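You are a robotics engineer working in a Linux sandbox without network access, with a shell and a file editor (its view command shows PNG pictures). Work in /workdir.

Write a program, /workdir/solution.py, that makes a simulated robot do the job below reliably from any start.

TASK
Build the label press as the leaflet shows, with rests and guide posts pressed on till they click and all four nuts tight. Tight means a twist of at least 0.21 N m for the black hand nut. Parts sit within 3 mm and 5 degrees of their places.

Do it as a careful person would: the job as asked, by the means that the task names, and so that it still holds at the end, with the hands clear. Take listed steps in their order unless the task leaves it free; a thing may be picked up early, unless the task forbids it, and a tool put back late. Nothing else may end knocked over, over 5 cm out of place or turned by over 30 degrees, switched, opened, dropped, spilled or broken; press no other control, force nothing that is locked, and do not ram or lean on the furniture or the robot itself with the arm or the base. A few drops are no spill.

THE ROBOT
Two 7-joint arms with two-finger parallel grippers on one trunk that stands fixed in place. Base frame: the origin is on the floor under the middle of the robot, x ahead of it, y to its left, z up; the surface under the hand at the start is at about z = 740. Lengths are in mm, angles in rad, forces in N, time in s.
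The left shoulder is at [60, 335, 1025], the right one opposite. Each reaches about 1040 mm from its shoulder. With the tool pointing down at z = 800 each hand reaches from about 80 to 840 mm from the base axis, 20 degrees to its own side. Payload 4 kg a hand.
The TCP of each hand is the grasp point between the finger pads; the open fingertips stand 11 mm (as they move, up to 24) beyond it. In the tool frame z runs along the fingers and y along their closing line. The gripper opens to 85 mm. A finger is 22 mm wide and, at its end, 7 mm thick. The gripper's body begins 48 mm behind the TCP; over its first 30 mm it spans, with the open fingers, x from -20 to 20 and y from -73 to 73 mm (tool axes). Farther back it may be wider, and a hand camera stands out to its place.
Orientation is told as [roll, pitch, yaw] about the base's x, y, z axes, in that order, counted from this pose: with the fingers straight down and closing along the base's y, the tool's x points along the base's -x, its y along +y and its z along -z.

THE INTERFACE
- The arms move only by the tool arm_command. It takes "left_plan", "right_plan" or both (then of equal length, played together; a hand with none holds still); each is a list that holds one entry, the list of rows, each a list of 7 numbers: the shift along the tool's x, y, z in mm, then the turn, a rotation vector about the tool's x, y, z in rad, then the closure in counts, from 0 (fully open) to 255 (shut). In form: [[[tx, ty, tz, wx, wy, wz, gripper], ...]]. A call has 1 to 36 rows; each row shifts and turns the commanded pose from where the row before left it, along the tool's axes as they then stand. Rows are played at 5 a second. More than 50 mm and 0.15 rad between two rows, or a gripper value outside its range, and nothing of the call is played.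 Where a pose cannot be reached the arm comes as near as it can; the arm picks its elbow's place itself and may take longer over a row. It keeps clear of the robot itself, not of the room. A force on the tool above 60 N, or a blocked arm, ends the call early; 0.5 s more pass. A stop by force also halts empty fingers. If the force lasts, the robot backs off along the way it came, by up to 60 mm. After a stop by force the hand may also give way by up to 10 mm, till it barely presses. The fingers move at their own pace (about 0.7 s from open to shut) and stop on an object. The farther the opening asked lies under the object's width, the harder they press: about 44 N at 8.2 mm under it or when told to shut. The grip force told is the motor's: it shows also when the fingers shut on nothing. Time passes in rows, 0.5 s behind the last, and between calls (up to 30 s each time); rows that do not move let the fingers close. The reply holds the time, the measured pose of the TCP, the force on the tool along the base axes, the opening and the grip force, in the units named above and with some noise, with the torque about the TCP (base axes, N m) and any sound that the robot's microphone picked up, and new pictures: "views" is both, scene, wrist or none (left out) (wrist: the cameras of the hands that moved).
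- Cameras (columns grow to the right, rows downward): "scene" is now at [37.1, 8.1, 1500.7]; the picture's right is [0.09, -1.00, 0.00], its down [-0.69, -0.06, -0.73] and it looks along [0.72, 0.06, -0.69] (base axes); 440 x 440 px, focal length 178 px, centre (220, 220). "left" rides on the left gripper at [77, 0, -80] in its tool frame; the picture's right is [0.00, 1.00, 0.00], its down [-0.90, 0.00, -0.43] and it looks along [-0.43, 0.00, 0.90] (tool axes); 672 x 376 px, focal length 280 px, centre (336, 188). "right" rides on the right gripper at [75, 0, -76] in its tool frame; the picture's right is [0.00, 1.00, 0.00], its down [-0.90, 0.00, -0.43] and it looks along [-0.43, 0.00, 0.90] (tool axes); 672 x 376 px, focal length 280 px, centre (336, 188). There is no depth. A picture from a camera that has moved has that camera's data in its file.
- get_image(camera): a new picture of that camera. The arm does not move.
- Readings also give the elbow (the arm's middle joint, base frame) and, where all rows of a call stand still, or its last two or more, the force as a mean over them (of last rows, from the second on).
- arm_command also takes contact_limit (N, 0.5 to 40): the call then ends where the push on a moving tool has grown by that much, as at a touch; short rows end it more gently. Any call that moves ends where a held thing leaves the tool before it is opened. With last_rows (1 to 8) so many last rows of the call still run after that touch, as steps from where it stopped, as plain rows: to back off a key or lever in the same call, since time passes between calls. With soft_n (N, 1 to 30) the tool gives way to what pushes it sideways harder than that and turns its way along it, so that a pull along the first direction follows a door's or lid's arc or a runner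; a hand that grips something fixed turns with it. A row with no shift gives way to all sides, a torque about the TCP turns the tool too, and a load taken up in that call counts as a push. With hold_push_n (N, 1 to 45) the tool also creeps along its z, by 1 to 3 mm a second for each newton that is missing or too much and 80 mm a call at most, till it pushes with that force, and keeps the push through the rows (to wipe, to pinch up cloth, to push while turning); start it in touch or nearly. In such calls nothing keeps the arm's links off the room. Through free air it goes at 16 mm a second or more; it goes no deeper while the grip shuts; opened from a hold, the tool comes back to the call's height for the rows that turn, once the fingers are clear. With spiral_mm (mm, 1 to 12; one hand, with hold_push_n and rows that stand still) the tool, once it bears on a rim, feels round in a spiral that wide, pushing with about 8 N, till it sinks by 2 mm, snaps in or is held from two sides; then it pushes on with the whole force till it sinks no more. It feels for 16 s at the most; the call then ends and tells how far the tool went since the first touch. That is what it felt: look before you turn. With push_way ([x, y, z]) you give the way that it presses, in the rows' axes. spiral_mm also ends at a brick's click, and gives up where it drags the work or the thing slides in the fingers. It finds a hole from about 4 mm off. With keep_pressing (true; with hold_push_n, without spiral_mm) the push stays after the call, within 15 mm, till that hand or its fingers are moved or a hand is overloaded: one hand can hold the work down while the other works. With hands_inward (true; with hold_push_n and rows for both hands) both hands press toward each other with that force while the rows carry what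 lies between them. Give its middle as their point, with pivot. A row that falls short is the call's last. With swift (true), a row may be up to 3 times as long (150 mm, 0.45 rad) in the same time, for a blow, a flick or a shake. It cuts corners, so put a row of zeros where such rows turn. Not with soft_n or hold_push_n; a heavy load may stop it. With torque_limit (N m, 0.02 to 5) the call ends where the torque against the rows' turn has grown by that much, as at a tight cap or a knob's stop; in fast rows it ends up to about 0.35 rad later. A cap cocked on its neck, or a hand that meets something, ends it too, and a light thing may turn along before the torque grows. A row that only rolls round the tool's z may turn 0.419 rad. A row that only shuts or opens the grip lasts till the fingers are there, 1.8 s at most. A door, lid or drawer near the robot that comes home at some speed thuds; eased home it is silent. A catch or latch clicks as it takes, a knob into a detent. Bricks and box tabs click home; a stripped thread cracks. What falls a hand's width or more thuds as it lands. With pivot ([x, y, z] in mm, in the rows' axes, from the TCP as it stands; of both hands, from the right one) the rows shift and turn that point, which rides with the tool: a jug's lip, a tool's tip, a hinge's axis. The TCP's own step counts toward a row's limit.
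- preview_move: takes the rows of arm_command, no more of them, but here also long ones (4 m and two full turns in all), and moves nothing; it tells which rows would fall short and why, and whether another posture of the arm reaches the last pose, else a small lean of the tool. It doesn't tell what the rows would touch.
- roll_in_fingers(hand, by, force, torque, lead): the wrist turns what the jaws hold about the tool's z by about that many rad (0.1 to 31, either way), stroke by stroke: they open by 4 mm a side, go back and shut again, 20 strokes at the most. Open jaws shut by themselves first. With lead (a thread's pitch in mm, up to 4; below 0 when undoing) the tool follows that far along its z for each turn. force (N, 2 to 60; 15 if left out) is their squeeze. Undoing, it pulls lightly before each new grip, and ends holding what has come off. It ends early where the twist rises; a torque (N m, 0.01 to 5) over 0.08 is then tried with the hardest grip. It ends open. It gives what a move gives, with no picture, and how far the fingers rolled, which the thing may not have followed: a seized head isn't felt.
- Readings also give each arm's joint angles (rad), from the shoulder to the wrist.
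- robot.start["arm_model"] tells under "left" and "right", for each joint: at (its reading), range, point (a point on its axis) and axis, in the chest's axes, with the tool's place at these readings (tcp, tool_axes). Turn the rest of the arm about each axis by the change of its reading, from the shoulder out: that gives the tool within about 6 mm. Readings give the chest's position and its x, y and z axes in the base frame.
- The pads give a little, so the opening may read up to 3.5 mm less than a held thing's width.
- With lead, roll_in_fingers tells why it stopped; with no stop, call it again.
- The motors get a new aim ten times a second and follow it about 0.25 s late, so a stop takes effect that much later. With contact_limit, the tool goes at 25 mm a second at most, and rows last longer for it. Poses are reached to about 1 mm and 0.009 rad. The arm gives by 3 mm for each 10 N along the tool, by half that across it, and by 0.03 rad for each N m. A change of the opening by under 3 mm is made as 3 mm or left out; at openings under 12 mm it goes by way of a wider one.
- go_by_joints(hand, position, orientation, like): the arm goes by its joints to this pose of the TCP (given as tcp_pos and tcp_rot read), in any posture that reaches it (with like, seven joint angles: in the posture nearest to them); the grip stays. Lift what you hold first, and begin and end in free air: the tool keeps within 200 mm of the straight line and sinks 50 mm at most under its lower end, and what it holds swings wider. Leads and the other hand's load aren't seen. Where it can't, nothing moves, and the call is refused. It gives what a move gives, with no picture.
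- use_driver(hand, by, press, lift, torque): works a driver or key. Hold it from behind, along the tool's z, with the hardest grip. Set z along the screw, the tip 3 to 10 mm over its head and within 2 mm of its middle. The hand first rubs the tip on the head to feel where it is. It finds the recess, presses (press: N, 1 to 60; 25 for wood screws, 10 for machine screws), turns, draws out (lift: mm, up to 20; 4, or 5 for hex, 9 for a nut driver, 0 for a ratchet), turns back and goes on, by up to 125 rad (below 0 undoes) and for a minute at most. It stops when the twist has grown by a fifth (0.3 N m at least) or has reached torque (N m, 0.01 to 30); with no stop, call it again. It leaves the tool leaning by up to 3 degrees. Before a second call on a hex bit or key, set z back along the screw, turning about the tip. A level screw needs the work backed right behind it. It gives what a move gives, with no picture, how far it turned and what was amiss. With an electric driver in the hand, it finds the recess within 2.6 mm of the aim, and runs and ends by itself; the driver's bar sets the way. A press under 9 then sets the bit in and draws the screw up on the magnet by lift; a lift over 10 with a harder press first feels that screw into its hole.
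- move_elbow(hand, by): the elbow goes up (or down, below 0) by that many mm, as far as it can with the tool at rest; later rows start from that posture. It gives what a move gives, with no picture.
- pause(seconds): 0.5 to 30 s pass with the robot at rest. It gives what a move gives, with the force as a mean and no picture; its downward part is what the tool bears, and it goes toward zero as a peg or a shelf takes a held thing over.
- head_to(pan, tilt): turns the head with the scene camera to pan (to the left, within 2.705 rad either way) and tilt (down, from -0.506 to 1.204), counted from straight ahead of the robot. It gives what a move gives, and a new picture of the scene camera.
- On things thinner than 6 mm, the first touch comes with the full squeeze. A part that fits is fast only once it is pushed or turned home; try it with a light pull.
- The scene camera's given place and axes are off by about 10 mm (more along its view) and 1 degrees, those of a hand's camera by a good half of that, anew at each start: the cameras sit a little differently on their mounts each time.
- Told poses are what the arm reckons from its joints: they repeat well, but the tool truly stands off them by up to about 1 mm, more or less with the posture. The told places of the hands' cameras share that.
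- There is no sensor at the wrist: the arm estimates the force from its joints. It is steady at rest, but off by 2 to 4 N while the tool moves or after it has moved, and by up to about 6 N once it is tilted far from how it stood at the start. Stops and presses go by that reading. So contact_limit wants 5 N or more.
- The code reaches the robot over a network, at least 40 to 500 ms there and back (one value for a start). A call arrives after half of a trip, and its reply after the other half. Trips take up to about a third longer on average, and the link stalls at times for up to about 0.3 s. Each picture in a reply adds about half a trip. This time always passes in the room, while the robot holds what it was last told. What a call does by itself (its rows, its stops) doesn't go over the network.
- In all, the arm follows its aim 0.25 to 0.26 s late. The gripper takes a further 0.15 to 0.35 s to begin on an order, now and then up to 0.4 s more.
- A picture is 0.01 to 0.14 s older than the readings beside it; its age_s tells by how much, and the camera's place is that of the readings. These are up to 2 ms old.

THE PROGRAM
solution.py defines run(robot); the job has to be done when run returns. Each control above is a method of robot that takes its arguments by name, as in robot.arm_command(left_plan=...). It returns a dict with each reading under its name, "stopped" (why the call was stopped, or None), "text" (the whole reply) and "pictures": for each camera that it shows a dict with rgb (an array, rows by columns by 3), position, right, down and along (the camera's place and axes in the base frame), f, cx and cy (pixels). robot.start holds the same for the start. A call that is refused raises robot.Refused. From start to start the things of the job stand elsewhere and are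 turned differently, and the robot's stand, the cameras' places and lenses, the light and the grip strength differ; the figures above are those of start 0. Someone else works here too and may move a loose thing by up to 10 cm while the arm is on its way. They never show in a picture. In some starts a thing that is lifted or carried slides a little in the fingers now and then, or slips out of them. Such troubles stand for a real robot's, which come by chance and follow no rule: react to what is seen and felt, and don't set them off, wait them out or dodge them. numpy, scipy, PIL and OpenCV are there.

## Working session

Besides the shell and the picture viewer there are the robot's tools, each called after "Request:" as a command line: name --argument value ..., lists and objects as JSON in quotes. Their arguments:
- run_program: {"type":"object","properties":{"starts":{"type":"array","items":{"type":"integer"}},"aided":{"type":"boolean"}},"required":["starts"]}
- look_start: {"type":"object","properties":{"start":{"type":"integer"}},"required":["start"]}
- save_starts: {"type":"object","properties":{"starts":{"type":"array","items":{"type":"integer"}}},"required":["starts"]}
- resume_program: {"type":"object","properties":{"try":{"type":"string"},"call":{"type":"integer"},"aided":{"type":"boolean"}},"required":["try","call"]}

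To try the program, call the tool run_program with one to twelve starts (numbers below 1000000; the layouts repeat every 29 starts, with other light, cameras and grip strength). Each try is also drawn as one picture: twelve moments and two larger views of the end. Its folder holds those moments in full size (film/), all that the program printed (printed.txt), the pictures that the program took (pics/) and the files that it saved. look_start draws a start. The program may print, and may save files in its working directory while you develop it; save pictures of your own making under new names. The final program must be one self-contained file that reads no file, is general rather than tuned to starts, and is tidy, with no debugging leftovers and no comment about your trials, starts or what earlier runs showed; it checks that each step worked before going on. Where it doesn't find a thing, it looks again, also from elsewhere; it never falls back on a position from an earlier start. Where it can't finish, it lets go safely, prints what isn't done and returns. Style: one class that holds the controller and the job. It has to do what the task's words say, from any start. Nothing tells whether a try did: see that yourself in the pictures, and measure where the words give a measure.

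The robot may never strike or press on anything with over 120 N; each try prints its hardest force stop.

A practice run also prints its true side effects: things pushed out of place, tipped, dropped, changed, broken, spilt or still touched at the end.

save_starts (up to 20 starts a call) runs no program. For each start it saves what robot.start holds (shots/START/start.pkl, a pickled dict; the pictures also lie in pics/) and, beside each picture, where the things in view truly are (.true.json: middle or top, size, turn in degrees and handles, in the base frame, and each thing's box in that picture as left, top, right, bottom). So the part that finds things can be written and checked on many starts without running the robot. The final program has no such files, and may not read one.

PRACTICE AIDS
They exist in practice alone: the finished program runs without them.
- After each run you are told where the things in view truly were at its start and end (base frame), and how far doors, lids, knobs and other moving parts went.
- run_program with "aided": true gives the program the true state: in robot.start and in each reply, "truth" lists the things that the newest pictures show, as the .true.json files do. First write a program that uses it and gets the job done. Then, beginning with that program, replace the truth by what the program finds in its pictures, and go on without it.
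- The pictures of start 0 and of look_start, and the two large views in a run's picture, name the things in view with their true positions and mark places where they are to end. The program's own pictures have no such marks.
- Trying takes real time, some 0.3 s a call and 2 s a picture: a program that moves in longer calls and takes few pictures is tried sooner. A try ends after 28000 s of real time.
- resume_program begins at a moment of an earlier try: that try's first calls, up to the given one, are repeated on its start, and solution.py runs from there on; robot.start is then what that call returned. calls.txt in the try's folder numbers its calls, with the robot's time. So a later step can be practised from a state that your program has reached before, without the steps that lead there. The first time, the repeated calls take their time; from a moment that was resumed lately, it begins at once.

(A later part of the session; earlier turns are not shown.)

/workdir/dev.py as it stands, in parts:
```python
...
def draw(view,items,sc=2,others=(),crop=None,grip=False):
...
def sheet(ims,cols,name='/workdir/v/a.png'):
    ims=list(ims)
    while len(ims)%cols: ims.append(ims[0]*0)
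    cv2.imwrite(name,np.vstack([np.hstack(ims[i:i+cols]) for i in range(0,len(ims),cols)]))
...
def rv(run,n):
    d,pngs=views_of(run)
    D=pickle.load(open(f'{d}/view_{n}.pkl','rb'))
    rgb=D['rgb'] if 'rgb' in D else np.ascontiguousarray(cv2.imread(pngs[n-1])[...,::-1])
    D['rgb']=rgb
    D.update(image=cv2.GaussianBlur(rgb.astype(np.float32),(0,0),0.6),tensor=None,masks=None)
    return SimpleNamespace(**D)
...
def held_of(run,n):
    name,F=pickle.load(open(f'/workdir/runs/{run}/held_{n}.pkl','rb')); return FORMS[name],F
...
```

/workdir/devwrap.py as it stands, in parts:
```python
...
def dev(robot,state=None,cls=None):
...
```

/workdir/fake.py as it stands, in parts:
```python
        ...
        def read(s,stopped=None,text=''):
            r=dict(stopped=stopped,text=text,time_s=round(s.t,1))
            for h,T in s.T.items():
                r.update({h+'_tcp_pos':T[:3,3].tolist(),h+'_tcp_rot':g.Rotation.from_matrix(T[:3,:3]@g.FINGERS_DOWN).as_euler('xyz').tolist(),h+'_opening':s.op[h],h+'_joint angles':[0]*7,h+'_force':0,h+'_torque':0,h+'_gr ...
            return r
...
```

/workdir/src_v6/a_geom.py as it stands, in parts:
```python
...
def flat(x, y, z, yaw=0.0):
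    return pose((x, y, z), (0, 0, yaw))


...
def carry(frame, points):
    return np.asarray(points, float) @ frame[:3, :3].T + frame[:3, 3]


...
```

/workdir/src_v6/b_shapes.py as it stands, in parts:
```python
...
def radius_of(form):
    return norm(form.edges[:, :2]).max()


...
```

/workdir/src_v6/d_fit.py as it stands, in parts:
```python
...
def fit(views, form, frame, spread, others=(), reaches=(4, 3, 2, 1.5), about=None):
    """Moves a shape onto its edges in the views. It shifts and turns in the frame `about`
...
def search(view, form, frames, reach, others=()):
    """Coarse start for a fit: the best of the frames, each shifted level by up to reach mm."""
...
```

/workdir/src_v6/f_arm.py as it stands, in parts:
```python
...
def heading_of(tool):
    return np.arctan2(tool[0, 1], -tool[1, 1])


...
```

```bash
cd /workdir && cat dev.py | head -70; cat m32.py; grep -h -A1 "^pick white guide\|held <" runs/031_start13[4589]/log.txt | grep "held <" | awk '{print $9,$10,$11,$12,$13,$14,$15}' | head -5
```

```text
import pickle,os
for f in ['a_geom','b_shapes','c_parts','d_fit','e_find']:
    if os.path.exists(f'/workdir/src/{f}.py'): exec(compile(open(f'/workdir/src/{f}.py').read(),f,'exec'))
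np.set_printoptions(precision=2,suppress=True,linewidth=170)
R0=np.diag([-1.,1.,-1.])
def campose(pic):
    R=np.array([pic['right'],pic['down'],pic['along']]).T; u,_,vt=np.linalg.svd(R); return pose(pic['position'],u@vt)
def toolpose(last,hand): return pose(last[hand+'_tcp_pos'],Rotation.from_euler('xyz',last[hand+'_tcp_rot']).as_matrix()@R0)
def mount(hand,start=0):
    st=pickle.load(open(f'/workdir/shots/{start}/start.pkl','rb')); return inverse(toolpose(st,hand))@campose(st['pictures'][hand])
def mkview(pic,last,hand,fix=np.eye(4)):
    R=np.array([pic['right'],pic['down'],pic['along']]).T; u,_,vt=np.linalg.svd(R)
    told=pose(pic['position'],u@vt)
    tool=toolpose(last,hand) if hand+'_tcp_pos' in last else told@inverse(mount(hand))
    return SimpleNamespace(rgb=pic['rgb'],image=cv2.GaussianBlur(pic['rgb'].astype(np.float32),(0,0),0.6),told=told,camera=told@fix,f=pic['f'],centre=np.array([pic['cx'],pic['cy']])-0.5,tool=tool,opening=last.get(hand+'_opening',85),grain=4.0,hand=hand,tensor=None,masks=None)
def lv(d,n,hand,fix=np.eye(4)):
    p=pickle.load(open(f'/workdir/runs/{d}/pic_{n}.pkl','rb')); return mkview(p['pic'],p['last'],hand,fix)
def draw(view,items,sc=2,others=(),crop=None,grip=False):
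    im=cv2.resize(np.ascontiguousarray(view.rgb[...,::-1]),None,fx=sc,fy=sc,interpolation=cv2.INTER_CUBIC)
    allp=[]
    for form,frame in items:
        m=match_edges(view,form,frame,others,1.5)
        if not len(m.points): continue
        px=project(view,carry(frame,m.points)); allp.append(px)
        for p,w,o in zip(px,m.weights,m.offsets):
            cv2.circle(im,tuple(((p+0.5)*sc*16-8).astype(int)),16,(255,0,255) if w>0 and abs(o)<1 else (0,0,255),-1,cv2.LINE_AA,4)
    if grip:
        for b in gripper_shape(view.opening).boxes[1:]:
            e=np.vstack([rectangle(*b[:4],b[4],step=1),rectangle(*b[:4],b[5],step=1),uprights(*b,step=1)])
            for p in project(view,carry(view.tool,e[:,:3])):
                if abs(p).max()<2000: cv2.circle(im,tuple(((p+0.5)*sc).astype(int)),0,(0,255,255),-1)
    if crop and allp:
        p=np.vstack(allp)*sc; c=(p.min(0)+p.max(0))/2; r=max(p.max(0)-p.min(0))/2+15
        M=np.array([[crop/2/r,0,crop/2-c[0]*crop/2/r],[0,crop/2/r,crop/2-c[1]*crop/2/r]])
        im=cv2.warpAffine(im,M,(crop,crop),flags=cv2.INTER_LINEAR)
    elif crop: im=np.zeros((crop,crop,3),np.uint8)
    return im
def sheet(ims,cols,name='/workdir/v/a.png'):
    ims=list(ims)
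    while len(ims)%cols: ims.append(ims[0]*0)
    cv2.imwrite(name,np.vstack([np.hstack(ims[i:i+cols]) for i in range(0,len(ims),cols)]))
_line=line
def frozen(build):
    """keeps the sample counts of the first build"""
    counts=[]
    def run(D):
        global line
        i=[0]
        def ln(a,b,weight=1.0,painted=False,step=3.0):
            if i[0]>=len(counts): counts.append(len(_line(a,b,weight,painted,step)))
            n=counts[i[0]]; i[0]+=1
            return _line(a,b,weight,painted,norm(np.array(b,float)-a)/n)
        line=ln
        try: return build(D)
        finally: line=_line
    return run

import glob,json
def views_of(run):
    d=f'/workdir/runs/{run}'
    pngs=[p for p in sorted(glob.glob(d+'/pics/*.png')) if not os.path.basename(p).startswith('000_')]
    return d,pngs
def rv(run,n):
    d,pngs=views_of(run)
    D=pickle.load(open(f'{d}/view_{n}.pkl','rb'))
    rgb=D['rgb'] if 'rgb' in D else np.ascontiguousarray(cv2.imread(pngs[n-1])[...,::-1])
    D['rgb']=rgb
    D.update(image=cv2.GaussianBlur(rgb.astype(np.float32),(0,0),0.6),tensor=None,masks=None)
    return SimpleNamespace(**D)
def raw(v,sc=1,label=None):
exec(open('/workdir/dev.py').read())
exec(open('/workdir/src/f_arm.py').read())
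import re
n=0
for f in sorted(glob.glob('/workdir/runs/0[123]*/held_*.pkl')):
    run=f.split('/')[-2]
    if run[:3]<'019': continue
    k=int(re.search(r'held_(\d+)',f)[1]); v=rv(run,k); form,F=held_of(run,k)
    out=[]
    for start in (F,search(v,form,[F],8)):
        about = flat(*carry(v.tool, (0, 0, 15))[:2], F[2, 3], heading_of(v.tool))
        spread = (2, 2, 1.5, *np.array([2, 2, 6]) * 1e-4 * radius_of(form))
        G,sh,c=fit([v],form,start,spread,(),(6,4,3,2,1.5),about); out.append((sh,G))
    n+=1; d=norm((out[0][1]-out[1][1])[:3,3]); H=flat(*F[:3,3],heading_of(v.tool))
    if d>0.5 or out[0][0]<0.6: print(run,k,form.name,'%.2f %.2f'%(out[0][0],out[1][0]),(inverse(H)@out[0][1])[:3,3],(inverse(H)@out[1][1])[:3,3])
print(n)
share 1.00 moved [-0.42 0.57 -0.4 ]
share 0.98 moved [-0.38 -0.27 -0.63] [-0.
share 0.74 moved [ 0.16 -0.02 -0.08]
share 0.95 moved [-0.2 -0.38 1.18] [
share 0.97 moved [ 0.05 -0.21 -0.48]
```

```bash
cd /workdir && cat > m40.py <<'E'
exec(open('/workdir/dev.py').read())
exec(open('/workdir/src/f_arm.py').read())
ims=[]
for run,k in (('031_start137',64),('031_start137',66)):
    v=rv(run,k); form,F=held_of(run,k)
    about = flat(*carry(v.tool, (0, 0, 15))[:2], F[2, 3], heading_of(v.tool))
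    spread = (2, 2, 1.5, *np.array([2, 2, 6]) * 1e-4 * radius_of(form))
    for start in (F,search(v,form,[F],8)):
        G,sh,c=fit([v],form,start,spread,(),(6,4,3,2,1.5),about); print(sh,c,(G-F)[:3,3])
        ims.append(draw(v,[(form,G)],sc=4,crop=400))
sheet(ims,4)
E
python3 m40.py; cat src/d_fit.py
```

```text
0.4690721649484536 38.79999999999999 [ 0.97 -0.56 -0.02]
0.5447154471544714 36.9 [ 5.68  2.35 -0.59]
0.4590570719602978 40.3 [-1.57 -0.54 -0.48]
0.6767676767676768 59.4 [4.24 1.97 0.97]
# ---------------------------------------------------------------- fitting shapes to pictures
# A view has image, camera (pose: right, down, along), f, centre, tool and opening.

def project(view, points, camera=None):
    local = carry(inverse(view.camera if camera is None else camera), points)
    return view.centre + view.f * local[..., :2] / np.maximum(local[..., 2:], 1.0)


def on_level(view, pixels, z):
    """Where the rays through the pixels meet the level z."""
    pixels = (np.asarray(pixels, float) - view.centre) / view.f
    rays = np.concatenate([pixels, np.ones_like(pixels[..., :1])], -1) @ view.camera[:3, :3].T
    eye = view.camera[:3, 3]
    return eye + rays * (z - eye[2]) / np.minimum(rays[..., 2:], -1e-3)


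def pick_up(image, pixels):
    """The image at (rows, columns, 2) sub-pixel places."""
    pixels = pixels.astype(np.float32)
    return cv2.remap(image, pixels[..., 0], pixels[..., 1], cv2.INTER_LINEAR,
                     borderMode=cv2.BORDER_REPLICATE)


def in_sight(view, points, others=(), border=4):
    """Which points are in the picture and behind neither the hand nor the others."""
    pixels, eye = project(view, points), view.camera[:3, 3]
    seen = ((pixels > border) & (pixels < np.array(view.image.shape[1::-1]) - border - 1)).all(1)
    for form, frame in [(gripper_shape(view.opening), view.tool), *others]:
        back = inverse(frame)
        seen[seen] = ~hidden(form, carry(back, points[seen]), carry(back, eye), slack=-1.2)
    return seen


def visible_edges(view, form, frame, others=()):
    """The samples that should show, their pixels, and the picture's normals there.
    Of twin edges that run together in the picture only the nearer one counts."""
    eye = carry(inverse(frame), view.camera[:3, 3])
    edges = edges_from(form, eye)
    edges = edges[~hidden(form, edges[:, :3], eye)]
    edges = edges[in_sight(view, carry(frame, edges[:, :3]), others)]
    pixels, along, twin = (project(view, carry(frame, edges[:, :3] + step))
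                           for step in (0, 0.1 * edges[:, 3:6], edges[:, 8:] * (0, 0, 1)))
    normals = (along - pixels)[:, ::-1] * (1, -1) / np.maximum(norm(along - pixels), 1e-9)[:, None]
    apart = abs(((twin - pixels) * normals).sum(1))
    edges[(apart > 1) & (apart < 4), 7] *= 0.3
    clear = (edges[:, 8] * (eye[2] - edges[:, 2]) <= 0) | (apart > 4)
    return edges[clear], pixels[clear], normals[clear]


def edge_strength(view, edges, pixels, normals, reach):
    """How much the picture looks like each edge, at half-pixel offsets along its normal."""
    count = int(2 * reach)
    offsets = np.arange(-count - 5, count + 6) / 2
    places = pixels[:, None] + offsets[:, None] * normals[:, None]
    beside = normals[:, None, ::-1] * (1, -1)
    profile = sum(pick_up(view.image, places + k * beside) for k in (-1, 0, 1)) / 3
    step = norm(profile[:, 6:-4] - profile[:, 4:-6] + profile[:, 7:-3] - profile[:, 3:-7]) / 2
    red = profile[..., 0]
    ridge = (red[:, 4:-6] + red[:, 5:-5] + red[:, 6:-4]) / 3 - (red[:, :-10] + red[:, 10:]) / 2
    return offsets[5:-5], np.where(edges[:, 6:7] > 0, np.maximum(ridge, 0), step)


def match_edges(view, form, frame, others, reach):
    """For each sample that should show, the nearby place in the picture where it does."""
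    edges, pixels, normals = visible_edges(view, form, frame, others)
    match = SimpleNamespace(points=edges[:, :3], normals=normals, targets=pixels,
                            expected=edges[:, 7], weights=edges[:, 7], offsets=np.zeros(0))
    if len(edges):
        offsets, strength = edge_strength(view, edges, pixels, normals, reach + 0.5)
        before, here, after = strength[:, :-2], strength[:, 1:-1], strength[:, 2:]
        peaks = (here >= before) & (here > after) & (here > view.grain)
        worth = peaks * np.sqrt(here) * np.exp(-0.5 * (offsets[1:-1] / reach) ** 2)
        best = np.arange(len(edges)), worth.argmax(1)
        bend = np.minimum(before[best] - 2 * here[best] + after[best], -1e-6)
        match.offsets = offsets[1:-1][best[1]] + np.clip(
            0.25 * (before[best] - after[best]) / bend, -0.25, 0.25)
        match.targets = pixels + match.offsets[:, None] * normals
        match.weights = edges[:, 7] * peaks[best] * np.minimum(here[best] / (4 * view.grain), 1)
    return match


def misfit(view, match, frame, camera=None):
    return ((project(view, carry(frame, match.points), camera) - match.targets)
            * match.normals).sum(1)


def solve(residuals, weights, start, spread, scale):
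    """Robust least squares; each unknown is expected within its spread of zero."""
    x, prior = np.array(start, float), 1 / np.square(spread)
    now = residuals(x)
    nudge = np.minimum(spread, 1.0) * 1e-3
    slope = np.stack([(residuals(x + step) - now) / step.sum() for step in np.diag(nudge)], 1)
    change = np.zeros(len(x))
    for _ in range(5):
        trust = weights / (1 + ((now + slope @ change) / scale) ** 2) ** 2
        change = -np.linalg.solve(slope.T * trust @ slope + np.diag(prior),
                                  slope.T * trust @ now + prior * x)
    return x + change


def fit(views, form, frame, spread, others=(), reaches=(4, 3, 2, 1.5), about=None):
    """Moves a shape onto its edges in the views. It shifts and turns in the frame `about`
    (else its own) by about `spread`: three lengths, three angles.
    Gives the pose, the share of its edges that were found, and how many should show."""
    about = frame if about is None else about
    back, x = inverse(about) @ frame, np.zeros(6)

    def moved(x):
        return about @ pose(x[:3], x[3:]) @ back

    def residuals(x):
        return np.concatenate([misfit(view, match, moved(x)) for view, match in zip(views, matches)])

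    for reach in reaches:
        matches = [match_edges(view, form, moved(x), others, reach) for view in views]
        weights = np.concatenate([match.weights for match in matches])
        x = solve(residuals, weights, x, np.maximum(spread, 1e-4), max(0.8, reach / 2))
    expected = np.concatenate([match.expected for match in matches])
    found = expected @ ((weights > 0) & (np.abs(residuals(x)) < 1.0))
    return moved(x), found / max(expected.sum(), 1e-6), expected.sum()


def edge_match(view, points, tangents):
    """How well the picture's edges run along the tangents at the points, from -0.5 to 1."""
    if view.tensor is None:
        dx, dy = (cv2.Sobel(view.image, cv2.CV_32F, *way) / 4 for way in ((1, 0), (0, 1)))
        tensor = np.dstack([(dx * dx).sum(2), (dx * dy).sum(2), (dy * dy).sum(2)])
        tensor /= (tensor[..., :1] + tensor[..., 2:]) + (4 * view.grain) ** 2
        view.tensor = cv2.GaussianBlur(tensor, (0, 0), 1.0)
    pixels = project(view, points)
    tx, ty = np.moveaxis(project(view, points + tangents) - pixels, 2, 0)
    xx, xy, yy = np.moveaxis(pick_up(view.tensor, pixels), 2, 0)
    across = (xx * ty * ty - 2 * xy * tx * ty + yy * tx * tx) / (tx * tx + ty * ty + 1e-9)
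    return 1.5 * across - 0.5 * (xx + yy)


def search(view, form, frames, reach, others=()):
    """Coarse start for a fit: the best of the frames, each shifted level by up to reach mm."""
    best, best_score = frames[0], -np.inf
    for frame in frames:
        edges = visible_edges(view, form, frame, others)[0]
        if len(edges) < 6:
            continue
        edges = edges[::1 + len(edges) // 150]
        points, weights = carry(frame, edges[:, :3]), edges[:, 7]
        step = 1.6 * norm(points.mean(0) - view.camera[:3, 3]) / view.f
        ticks = np.arange(-int(reach / step), int(reach / step) + 1) * step
        shifts = np.array([(x, y, 0) for x in ticks for y in ticks])
        match = edge_match(view, points + shifts[:, None], edges[:, 3:6] @ frame[:3, :3].T)
        scores = match @ weights / (weights.sum() + 10)
        if scores.max() > best_score:
            best, best_score = shifted(frame, shifts[scores.argmax()]), scores.max()
    return best


def solve_mount(views, matches, board):
    """The camera's offset from its told pose, and the board's pose, that suit all views."""
    def unpack(x):
        return pose(x[:3], x[3:6]), board @ flat(*x[6:])

    def residuals(x):
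        offset, frame = unpack(x)
        return np.concatenate([misfit(view, match, frame, view.told @ offset)
                               for view, match in zip(views, matches)])

    x, weights = np.zeros(10), np.concatenate([match.weights for match in matches])
    spread = np.array([5, 5, 10, 0.01, 0.01, 0.01, 30, 30, 2, 0.1]) / 4
    for scale in (100, 20, 5, 1.5, 1.5):
        x = solve(residuals, weights, x, spread, scale)
    return unpack(x)
```

View /workdir/v/a.png

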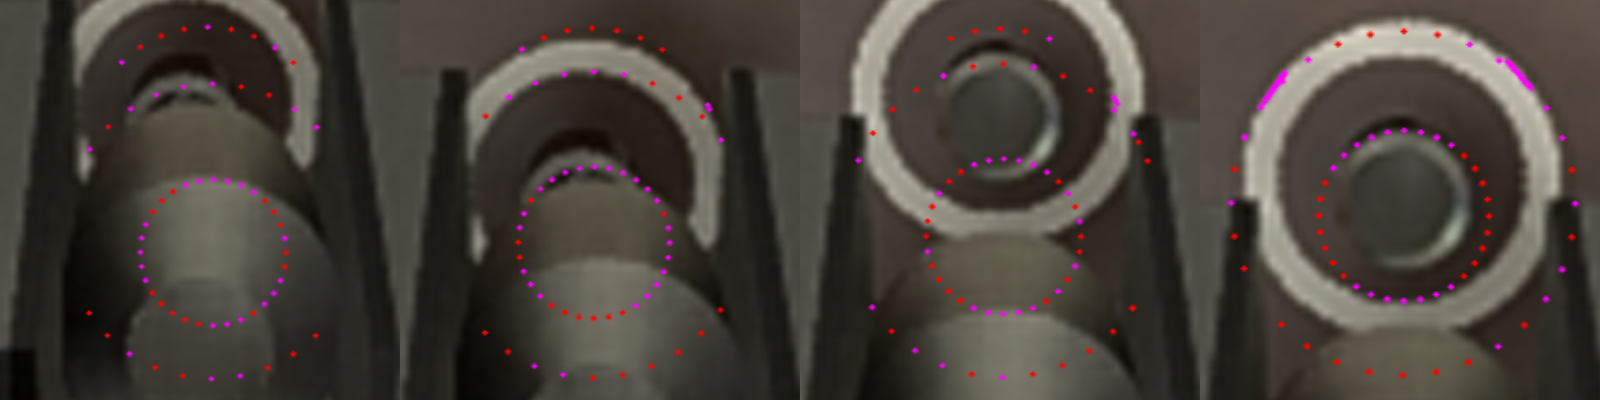

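```bash
cd /workdir && cat > m41.py <<'E'
import glob,re,collections,numpy as np,sys
S=collections.defaultdict(list)
for f in sorted(glob.glob('runs/*/log.txt')):
    run=f.split('/')[1]
    if run[:3]<(sys.argv[1] if len(sys.argv)>1 else '019'): continue
    name=None;view=0
    for l in open(f):
        if l.startswith('pick '): name=l[5:l.index('<')].strip()
        m=re.search(r'view (\d+)',l)
        if m and l.startswith('  #'): view=int(m[1])
        m=re.match(r'  held <.*share (\S+) moved \[(.*?)\] \[(.*?)\]',l)
        if m: S[name].append((float(m[1]),np.array(m[2].split(),float),np.array(m[3].split(),float),run,view))
for n,L in S.items():
    sh=np.array([x[0] for x in L]); mv=np.array([x[1] for x in L]); 
    print(n,len(L),'share pct',np.percentile(sh,[0,2,10,50]).round(2),'moved max',np.abs(mv).max(0))
    for x in sorted(L,key=lambda x:x[0])[:4]:
        if x[0]<0.72: print('    ',*x)
E
python3 m41.py
```

```text
white platen 41 share pct [0.94 0.96 0.98 1.  ] moved max [1.64 1.61 1.46]
red rubber rest 61 share pct [0.43 0.6  0.66 0.84] moved max [1.86 2.07 1.64]
     0.43 [ 1.62 -0.44 -0.25] [0. 0. 0.] 030_start128 35
     0.6 [ 0.87  0.29 -0.03] [ 0.  0. -0.] 030_start129 27
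     0.61 [-0.32 -1.27 -0.27] [-0.  0.  0.] 020_start114 330
     0.62 [ 0.24  0.85 -0.39] [-0. -0. -0.] 019_start105 48
white guide post 61 share pct [0.51 0.55 0.84 0.94] moved max [7.02 1.68 1.88]
     0.51 [ 7.02 -0.33 -0.51] [-0.  0. -0.] 031_start135 45
     0.54 [ 6.14  0.23 -0.59] [0. 0. 0.] 031_start137 64
     0.61 [ 5.67  0.53 -0.45] [-0.01 -0.    0.  ] 031_start140 72
     0.64 [ 4.95 -0.42 -0.05] [-0.01 -0.01 -0.  ] 031_start137 65
blue bearing block 68 share pct [0.36 0.82 0.84 0.89] moved max [1.95 1.06 4.65]
     0.36 [1.88 1.02 0.3 ] [-0.01  0.03  0.65] 021_start121 52
hinge bar 29 share pct [0.3  0.52 0.72 0.79] moved max [0.79 1.4  2.99]
     0.3 [-0.75 -0.63  0.06] [-0.22 -0.65 -0.28] 020_start115 158
     0.7 [-0.15  0.13  0.24] [ 0.16 -0.81  0.57] 031_start138 99
yellow bearing top 59 share pct [0.45 0.61 0.92 0.98] moved max [1.51 1.56 3.42]
     0.45 [-0.8   0.04 -0.65] [ 0.   -0.03 -0.02] 021_start125 77
     0.59 [0.21 1.12 3.42] [-0.01  0.19  0.46] 020_start115 245
     0.71 [ 0.18 -0.06  2.75] [-0.01  0.14  1.27] 020_start115 332
black hand nut 70 share pct [0.8  0.81 0.85 0.9 ] moved max [1.79 1.52 2.07]
printing screen 22 share pct [0.8  0.81 0.84 0.9 ] moved max [1.04 1.26 2.07]
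brass strip 17 share pct [0.78 0.79 0.81 0.88] moved max [0.79 1.23 1.07]
None 14 share pct [0.93 0.93 0.94 0.96] moved max [0.8  1.28 1.28]
```

```bash
cd /workdir && sed -i "s/(('031_start137',64),('031_start137',66))/(('031_start135',45),('031_start140',72),('030_start128',35),('030_start129',27))/; s/crop=400/crop=300/" m40.py && python3 m40.py; grep -A14 "view 45 " runs/031_start135/log.txt | cut -c1-170;  grep -B9 -A14 "view 72 " runs/031_start140/log.txt | cut -c1-170
```

```text
0.9587628865979377 38.8 [-0.67 -0.25 -0.38]
0.5129533678756476 38.6 [ 6.75 -1.97 -0.51]
0.7573333333333331 37.49999999999999 [-0.48 -0.36 -0.37]
0.613390928725702 46.3 [ 5.48 -1.54 -0.45]
0.4265734265734265 14.3 [ 1.63  0.43 -0.25]
0.8557692307692306 10.4 [2.   3.36 0.03]
0.598901098901099 18.2 [ 0.58  0.71 -0.03]
0.598901098901099 18.2 [0.66 0.76 0.2 ]
  #150 view 45 left
  held <719.6 132.6 792.2 | 0.1 -0.3 31.4> share 0.51 moved [ 7.02 -0.33 -0.51] [-0.  0. -0.]
  board <786.2 30.7 765.1 | -0.1 -0.2 1.5> share 0.93 402.40
  #151 379.9 l 3 [709.6 135.6 814.1] hd -14 err [ 0.4 -0.3 -0.5] [-0.   0.1 -0.1] F [0.1, -0.7, -0.3] T [0.19, 0.02, 0.18] op 18.8/20.6 J [ 0.3  0.8 -0.   1.5  0.1  0.4 -
  #152 383.6 l 15 [710.  135.8 798.7] hd -14 err [ 0.8 -0.1  5.1] [-0.1  0.  -0.1] F [-2.6, 1.6, 5.3] T [0.03, 0.01, 0.06] op 18.8/20.8 J [ 0.3  0.9 -0.   1.5  0.1  0.4 -
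  touch 15 left 5.13
put_on left 2.13
  #153 385.4 l 1 [709.9 135.8 798.7] hd -14 err [ 0.7 -0.1  5.1] [-0.   0.1 -0.1] F [-0.1, 0.5, -0.7] T [0.01, -0.07, 0.1] op 27.2/0.0 J [ 0.3  0.9 -0.   1.5  0.1  0.4 -0
  #154 387.2 l 5 [709.7 135.7 839.5] hd -14 err [ 0.5 -0.2  0.9] [-0.   0.1 -0.1] F [-0.7, 0.8, -2.4] T [-0.1, -0.19, 0.15] op 27.2/0.1 J [ 0.3  0.8 -0.   1.4  0.1  0.5 -
  #155 388.7 l 1 [709.6 135.8 839.3] hd -14 err [ 0.4 -0.1  0.7] [-0.   0.1 -0.1] F [-0.6, 0.8, -2.5] T [-0.11, -0.18, 0.14] op 0.0/16.2 J [ 0.3  0.8 -0.   1.4  0.1  0.5 
  #156 390.4 l 4 [709.8 135.3 832.8] hd -14 err [-0.5  0.1  0.2] [-0.   0.1 -0.1] F [0.5, 0.3, -0.6] T [0.07, 0.05, 0.08] op 0.0/16.3 J [ 0.3  0.8 -0.   1.4  0.1  0.4 -0.
  #157 395.4 l 22 [710.8 135.5 822.2] hd -14 err [ 0.5  0.3 19.6] [-0.2 -0.7  0.1] F [-2.7, 0.4, 2.7] T [0.09, 0.03, 0.16] op 0.0/16.4 J [ 0.3  0.8 -0.   1.5  0.1  0.4 -0
  touch 26 left 19.58
  #158 397.1 l 4 [711.3 134.7 850.5] hd -13 err [ 1.  -0.5 -0.1] [-0.2 -0.2  0.1] F [0.1, -1.3, -3.3] T [0.19, -0.23, 0.0] op 0.0/16.0 J [ 0.3  0.8 -0.   1.4  0.1  0.5 -0
  #159 398.6 l 1 [711.3 134.7 850.3] hd -13 err [ 1.  -0.5 -0.3] [-0.2 -0.2  0.1] F [0.0, -1.2, -3.3] T [0.17, -0.22, 0.01] op 26.8/0.0 J [ 0.3  0.8 -0.   1.4  0.1  0.5 -
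pick white guide post <588.0 84.3 740.0 | -0.0 0.0 -0.0> left cost 0.95 w 19 35 hd -30 lean 25
  #251 682.3 l 14 [584.3  86.7 846.6] hd -30 err [0.2 0.1 0.4] [ 0.2 -0.2 -0.3] F [1.9, 1.9, -0.4] T [-0.17, 0.3, -0.34] op 84.8/0.0 J [ 0.4  0.6 -0.   1.8 -0.1  0.3  0.2
  #252 view 71 left
  #253 684.3 l 4 [583.7  87.5 810.8] hd -30 err [ 0.3  0.6 -0.4] [0.3 0.3 0.2] F [2.8, -0.6, 0.8] T [0.26, 0.48, -0.17] op 34.9/0.1 J [ 0.4  0.7 -0.   1.8 -0.1  0.2  0.2]
  #254 687.3 l 11 [582.9  86.  771.8] hd -30 err [-0.5 -0.9  0.6] [-0.1  0.1 -0.2] F [2.8, 1.1, 1.1] T [0.18, 0.52, -0.17] op 34.9/0.0 J [ 0.4  0.8 -0.1  1.9 -0.1  0.1  0
  touch 10 left 0.57
  #255 688.8 l 1 [583.   86.  771.9] hd -30 err [-0.4 -0.9  0.7] [-0.1 -0.  -0.2] F [2.8, 1.2, 1.2] T [0.18, 0.5, -0.17] op 18.9/31.0 J [ 0.4  0.8 -0.1  1.9 -0.1  0.1  0.
picked True
  #256 692.8 l 16 [715.7  98.6 823.5] hd -21 err [-0.2 -1.1  0.1] [-0.1 -0.3 -0.2] F [2.1, 0.3, 0.6] T [0.15, 0.48, -0.3] op 18.9/31.3 J [ 0.4  0.9  0.1  1.4 -0.2  0.5  0
  #257 view 72 left
  held <725.5 95.3 791.2 | -0.2 -0.2 9.2> share 0.61 moved [ 5.67  0.53 -0.45] [-0.01 -0.    0.  ]
  board <806.9 4.9 766.1 | 0.2 -0.4 9.3> share 0.84 455.50
  #258 694.4 l 2 [717.1  99.7 816.9] hd -21 err [-0.  -0.1  0.6] [-0.1  0.2 -0.1] F [3.2, 0.5, 0.7] T [0.26, 0.48, -0.3] op 18.9/31.0 J [ 0.4  0.9  0.1  1.4 -0.2  0.5  0.
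  #259 698.1 l 16 [718.   99.1 808.5] hd -21 err [ 0.9 -0.7 13.2] [-0.2 -0.2 -0. ] F [2.4, 0.2, 0.9] T [0.2, 0.25, -0.2] op 18.9/31.0 J [ 0.4  0.9  0.1  1.4 -0.2  0.4  0.
  touch 15 left 13.22
  #260 700.8 l 10 [717.7  99.2 804.3] hd -21 err [ 0.6 -0.6  9. ] [-0.1 -0.8 -0. ] F [2.1, 0.5, 10.9] T [0.09, 0.33, -0.34] op 18.9/30.4 J [ 0.4  0.9  0.1  1.4 -0.2  0.4 
  touch 15 left 9.02
put_on left 6.02
  #261 702.6 l 1 [717.5  99.3 804. ] hd -21 err [ 0.4 -0.5  8.7] [-0.1 -0.9 -0. ] F [3.1, 1.2, 0.5] T [0.04, 0.48, -0.34] op 26.9/0.0 J [ 0.4  0.9  0.1  1.4 -0.2  0.4  0.
  #262 704.4 l 5 [717.  100.3 840.9] hd -21 err [-0.1  0.5  0.6] [-0.1  0.1 -0.1] F [1.7, 0.8, -2.5] T [-0.02, 0.09, -0.32] op 26.9/0.1 J [ 0.4  0.8  0.1  1.4 -0.1  0.5  
  #263 706.0 l 1 [716.9 100.3 840.7] hd -21 err [-0.2  0.5  0.4] [-0.1  0.1 -0.1] F [1.7, 0.8, -2.5] T [-0.01, 0.12, -0.32] op 0.0/24.9 J [ 0.4  0.8  0.1  1.4 -0.1  0.5  
  #264 707.6 l 4 [716.9  98.6 833.5] hd -21 err [-0.9 -0.4 -0.5] [ 0.4  0.  -0. ] F [1.5, 0.6, 0.4] T [0.06, 0.28, -0.28] op 0.0/25.1 J [ 0.4  0.8  0.1  1.4 -0.1  0.5  0.
  #265 712.6 l 21 [718.9  98.4 821.8] hd -21 err [ 1.1 -0.6 17.8] [-0.3 -0.4  0.4] F [-8.3, 4.0, 23.1] T [0.25, 0.52, -0.19] op 0.0/21.3 J [ 0.4  0.9  0.1  1.4 -0.1  0.5 
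  touch 26 left 17.85
```

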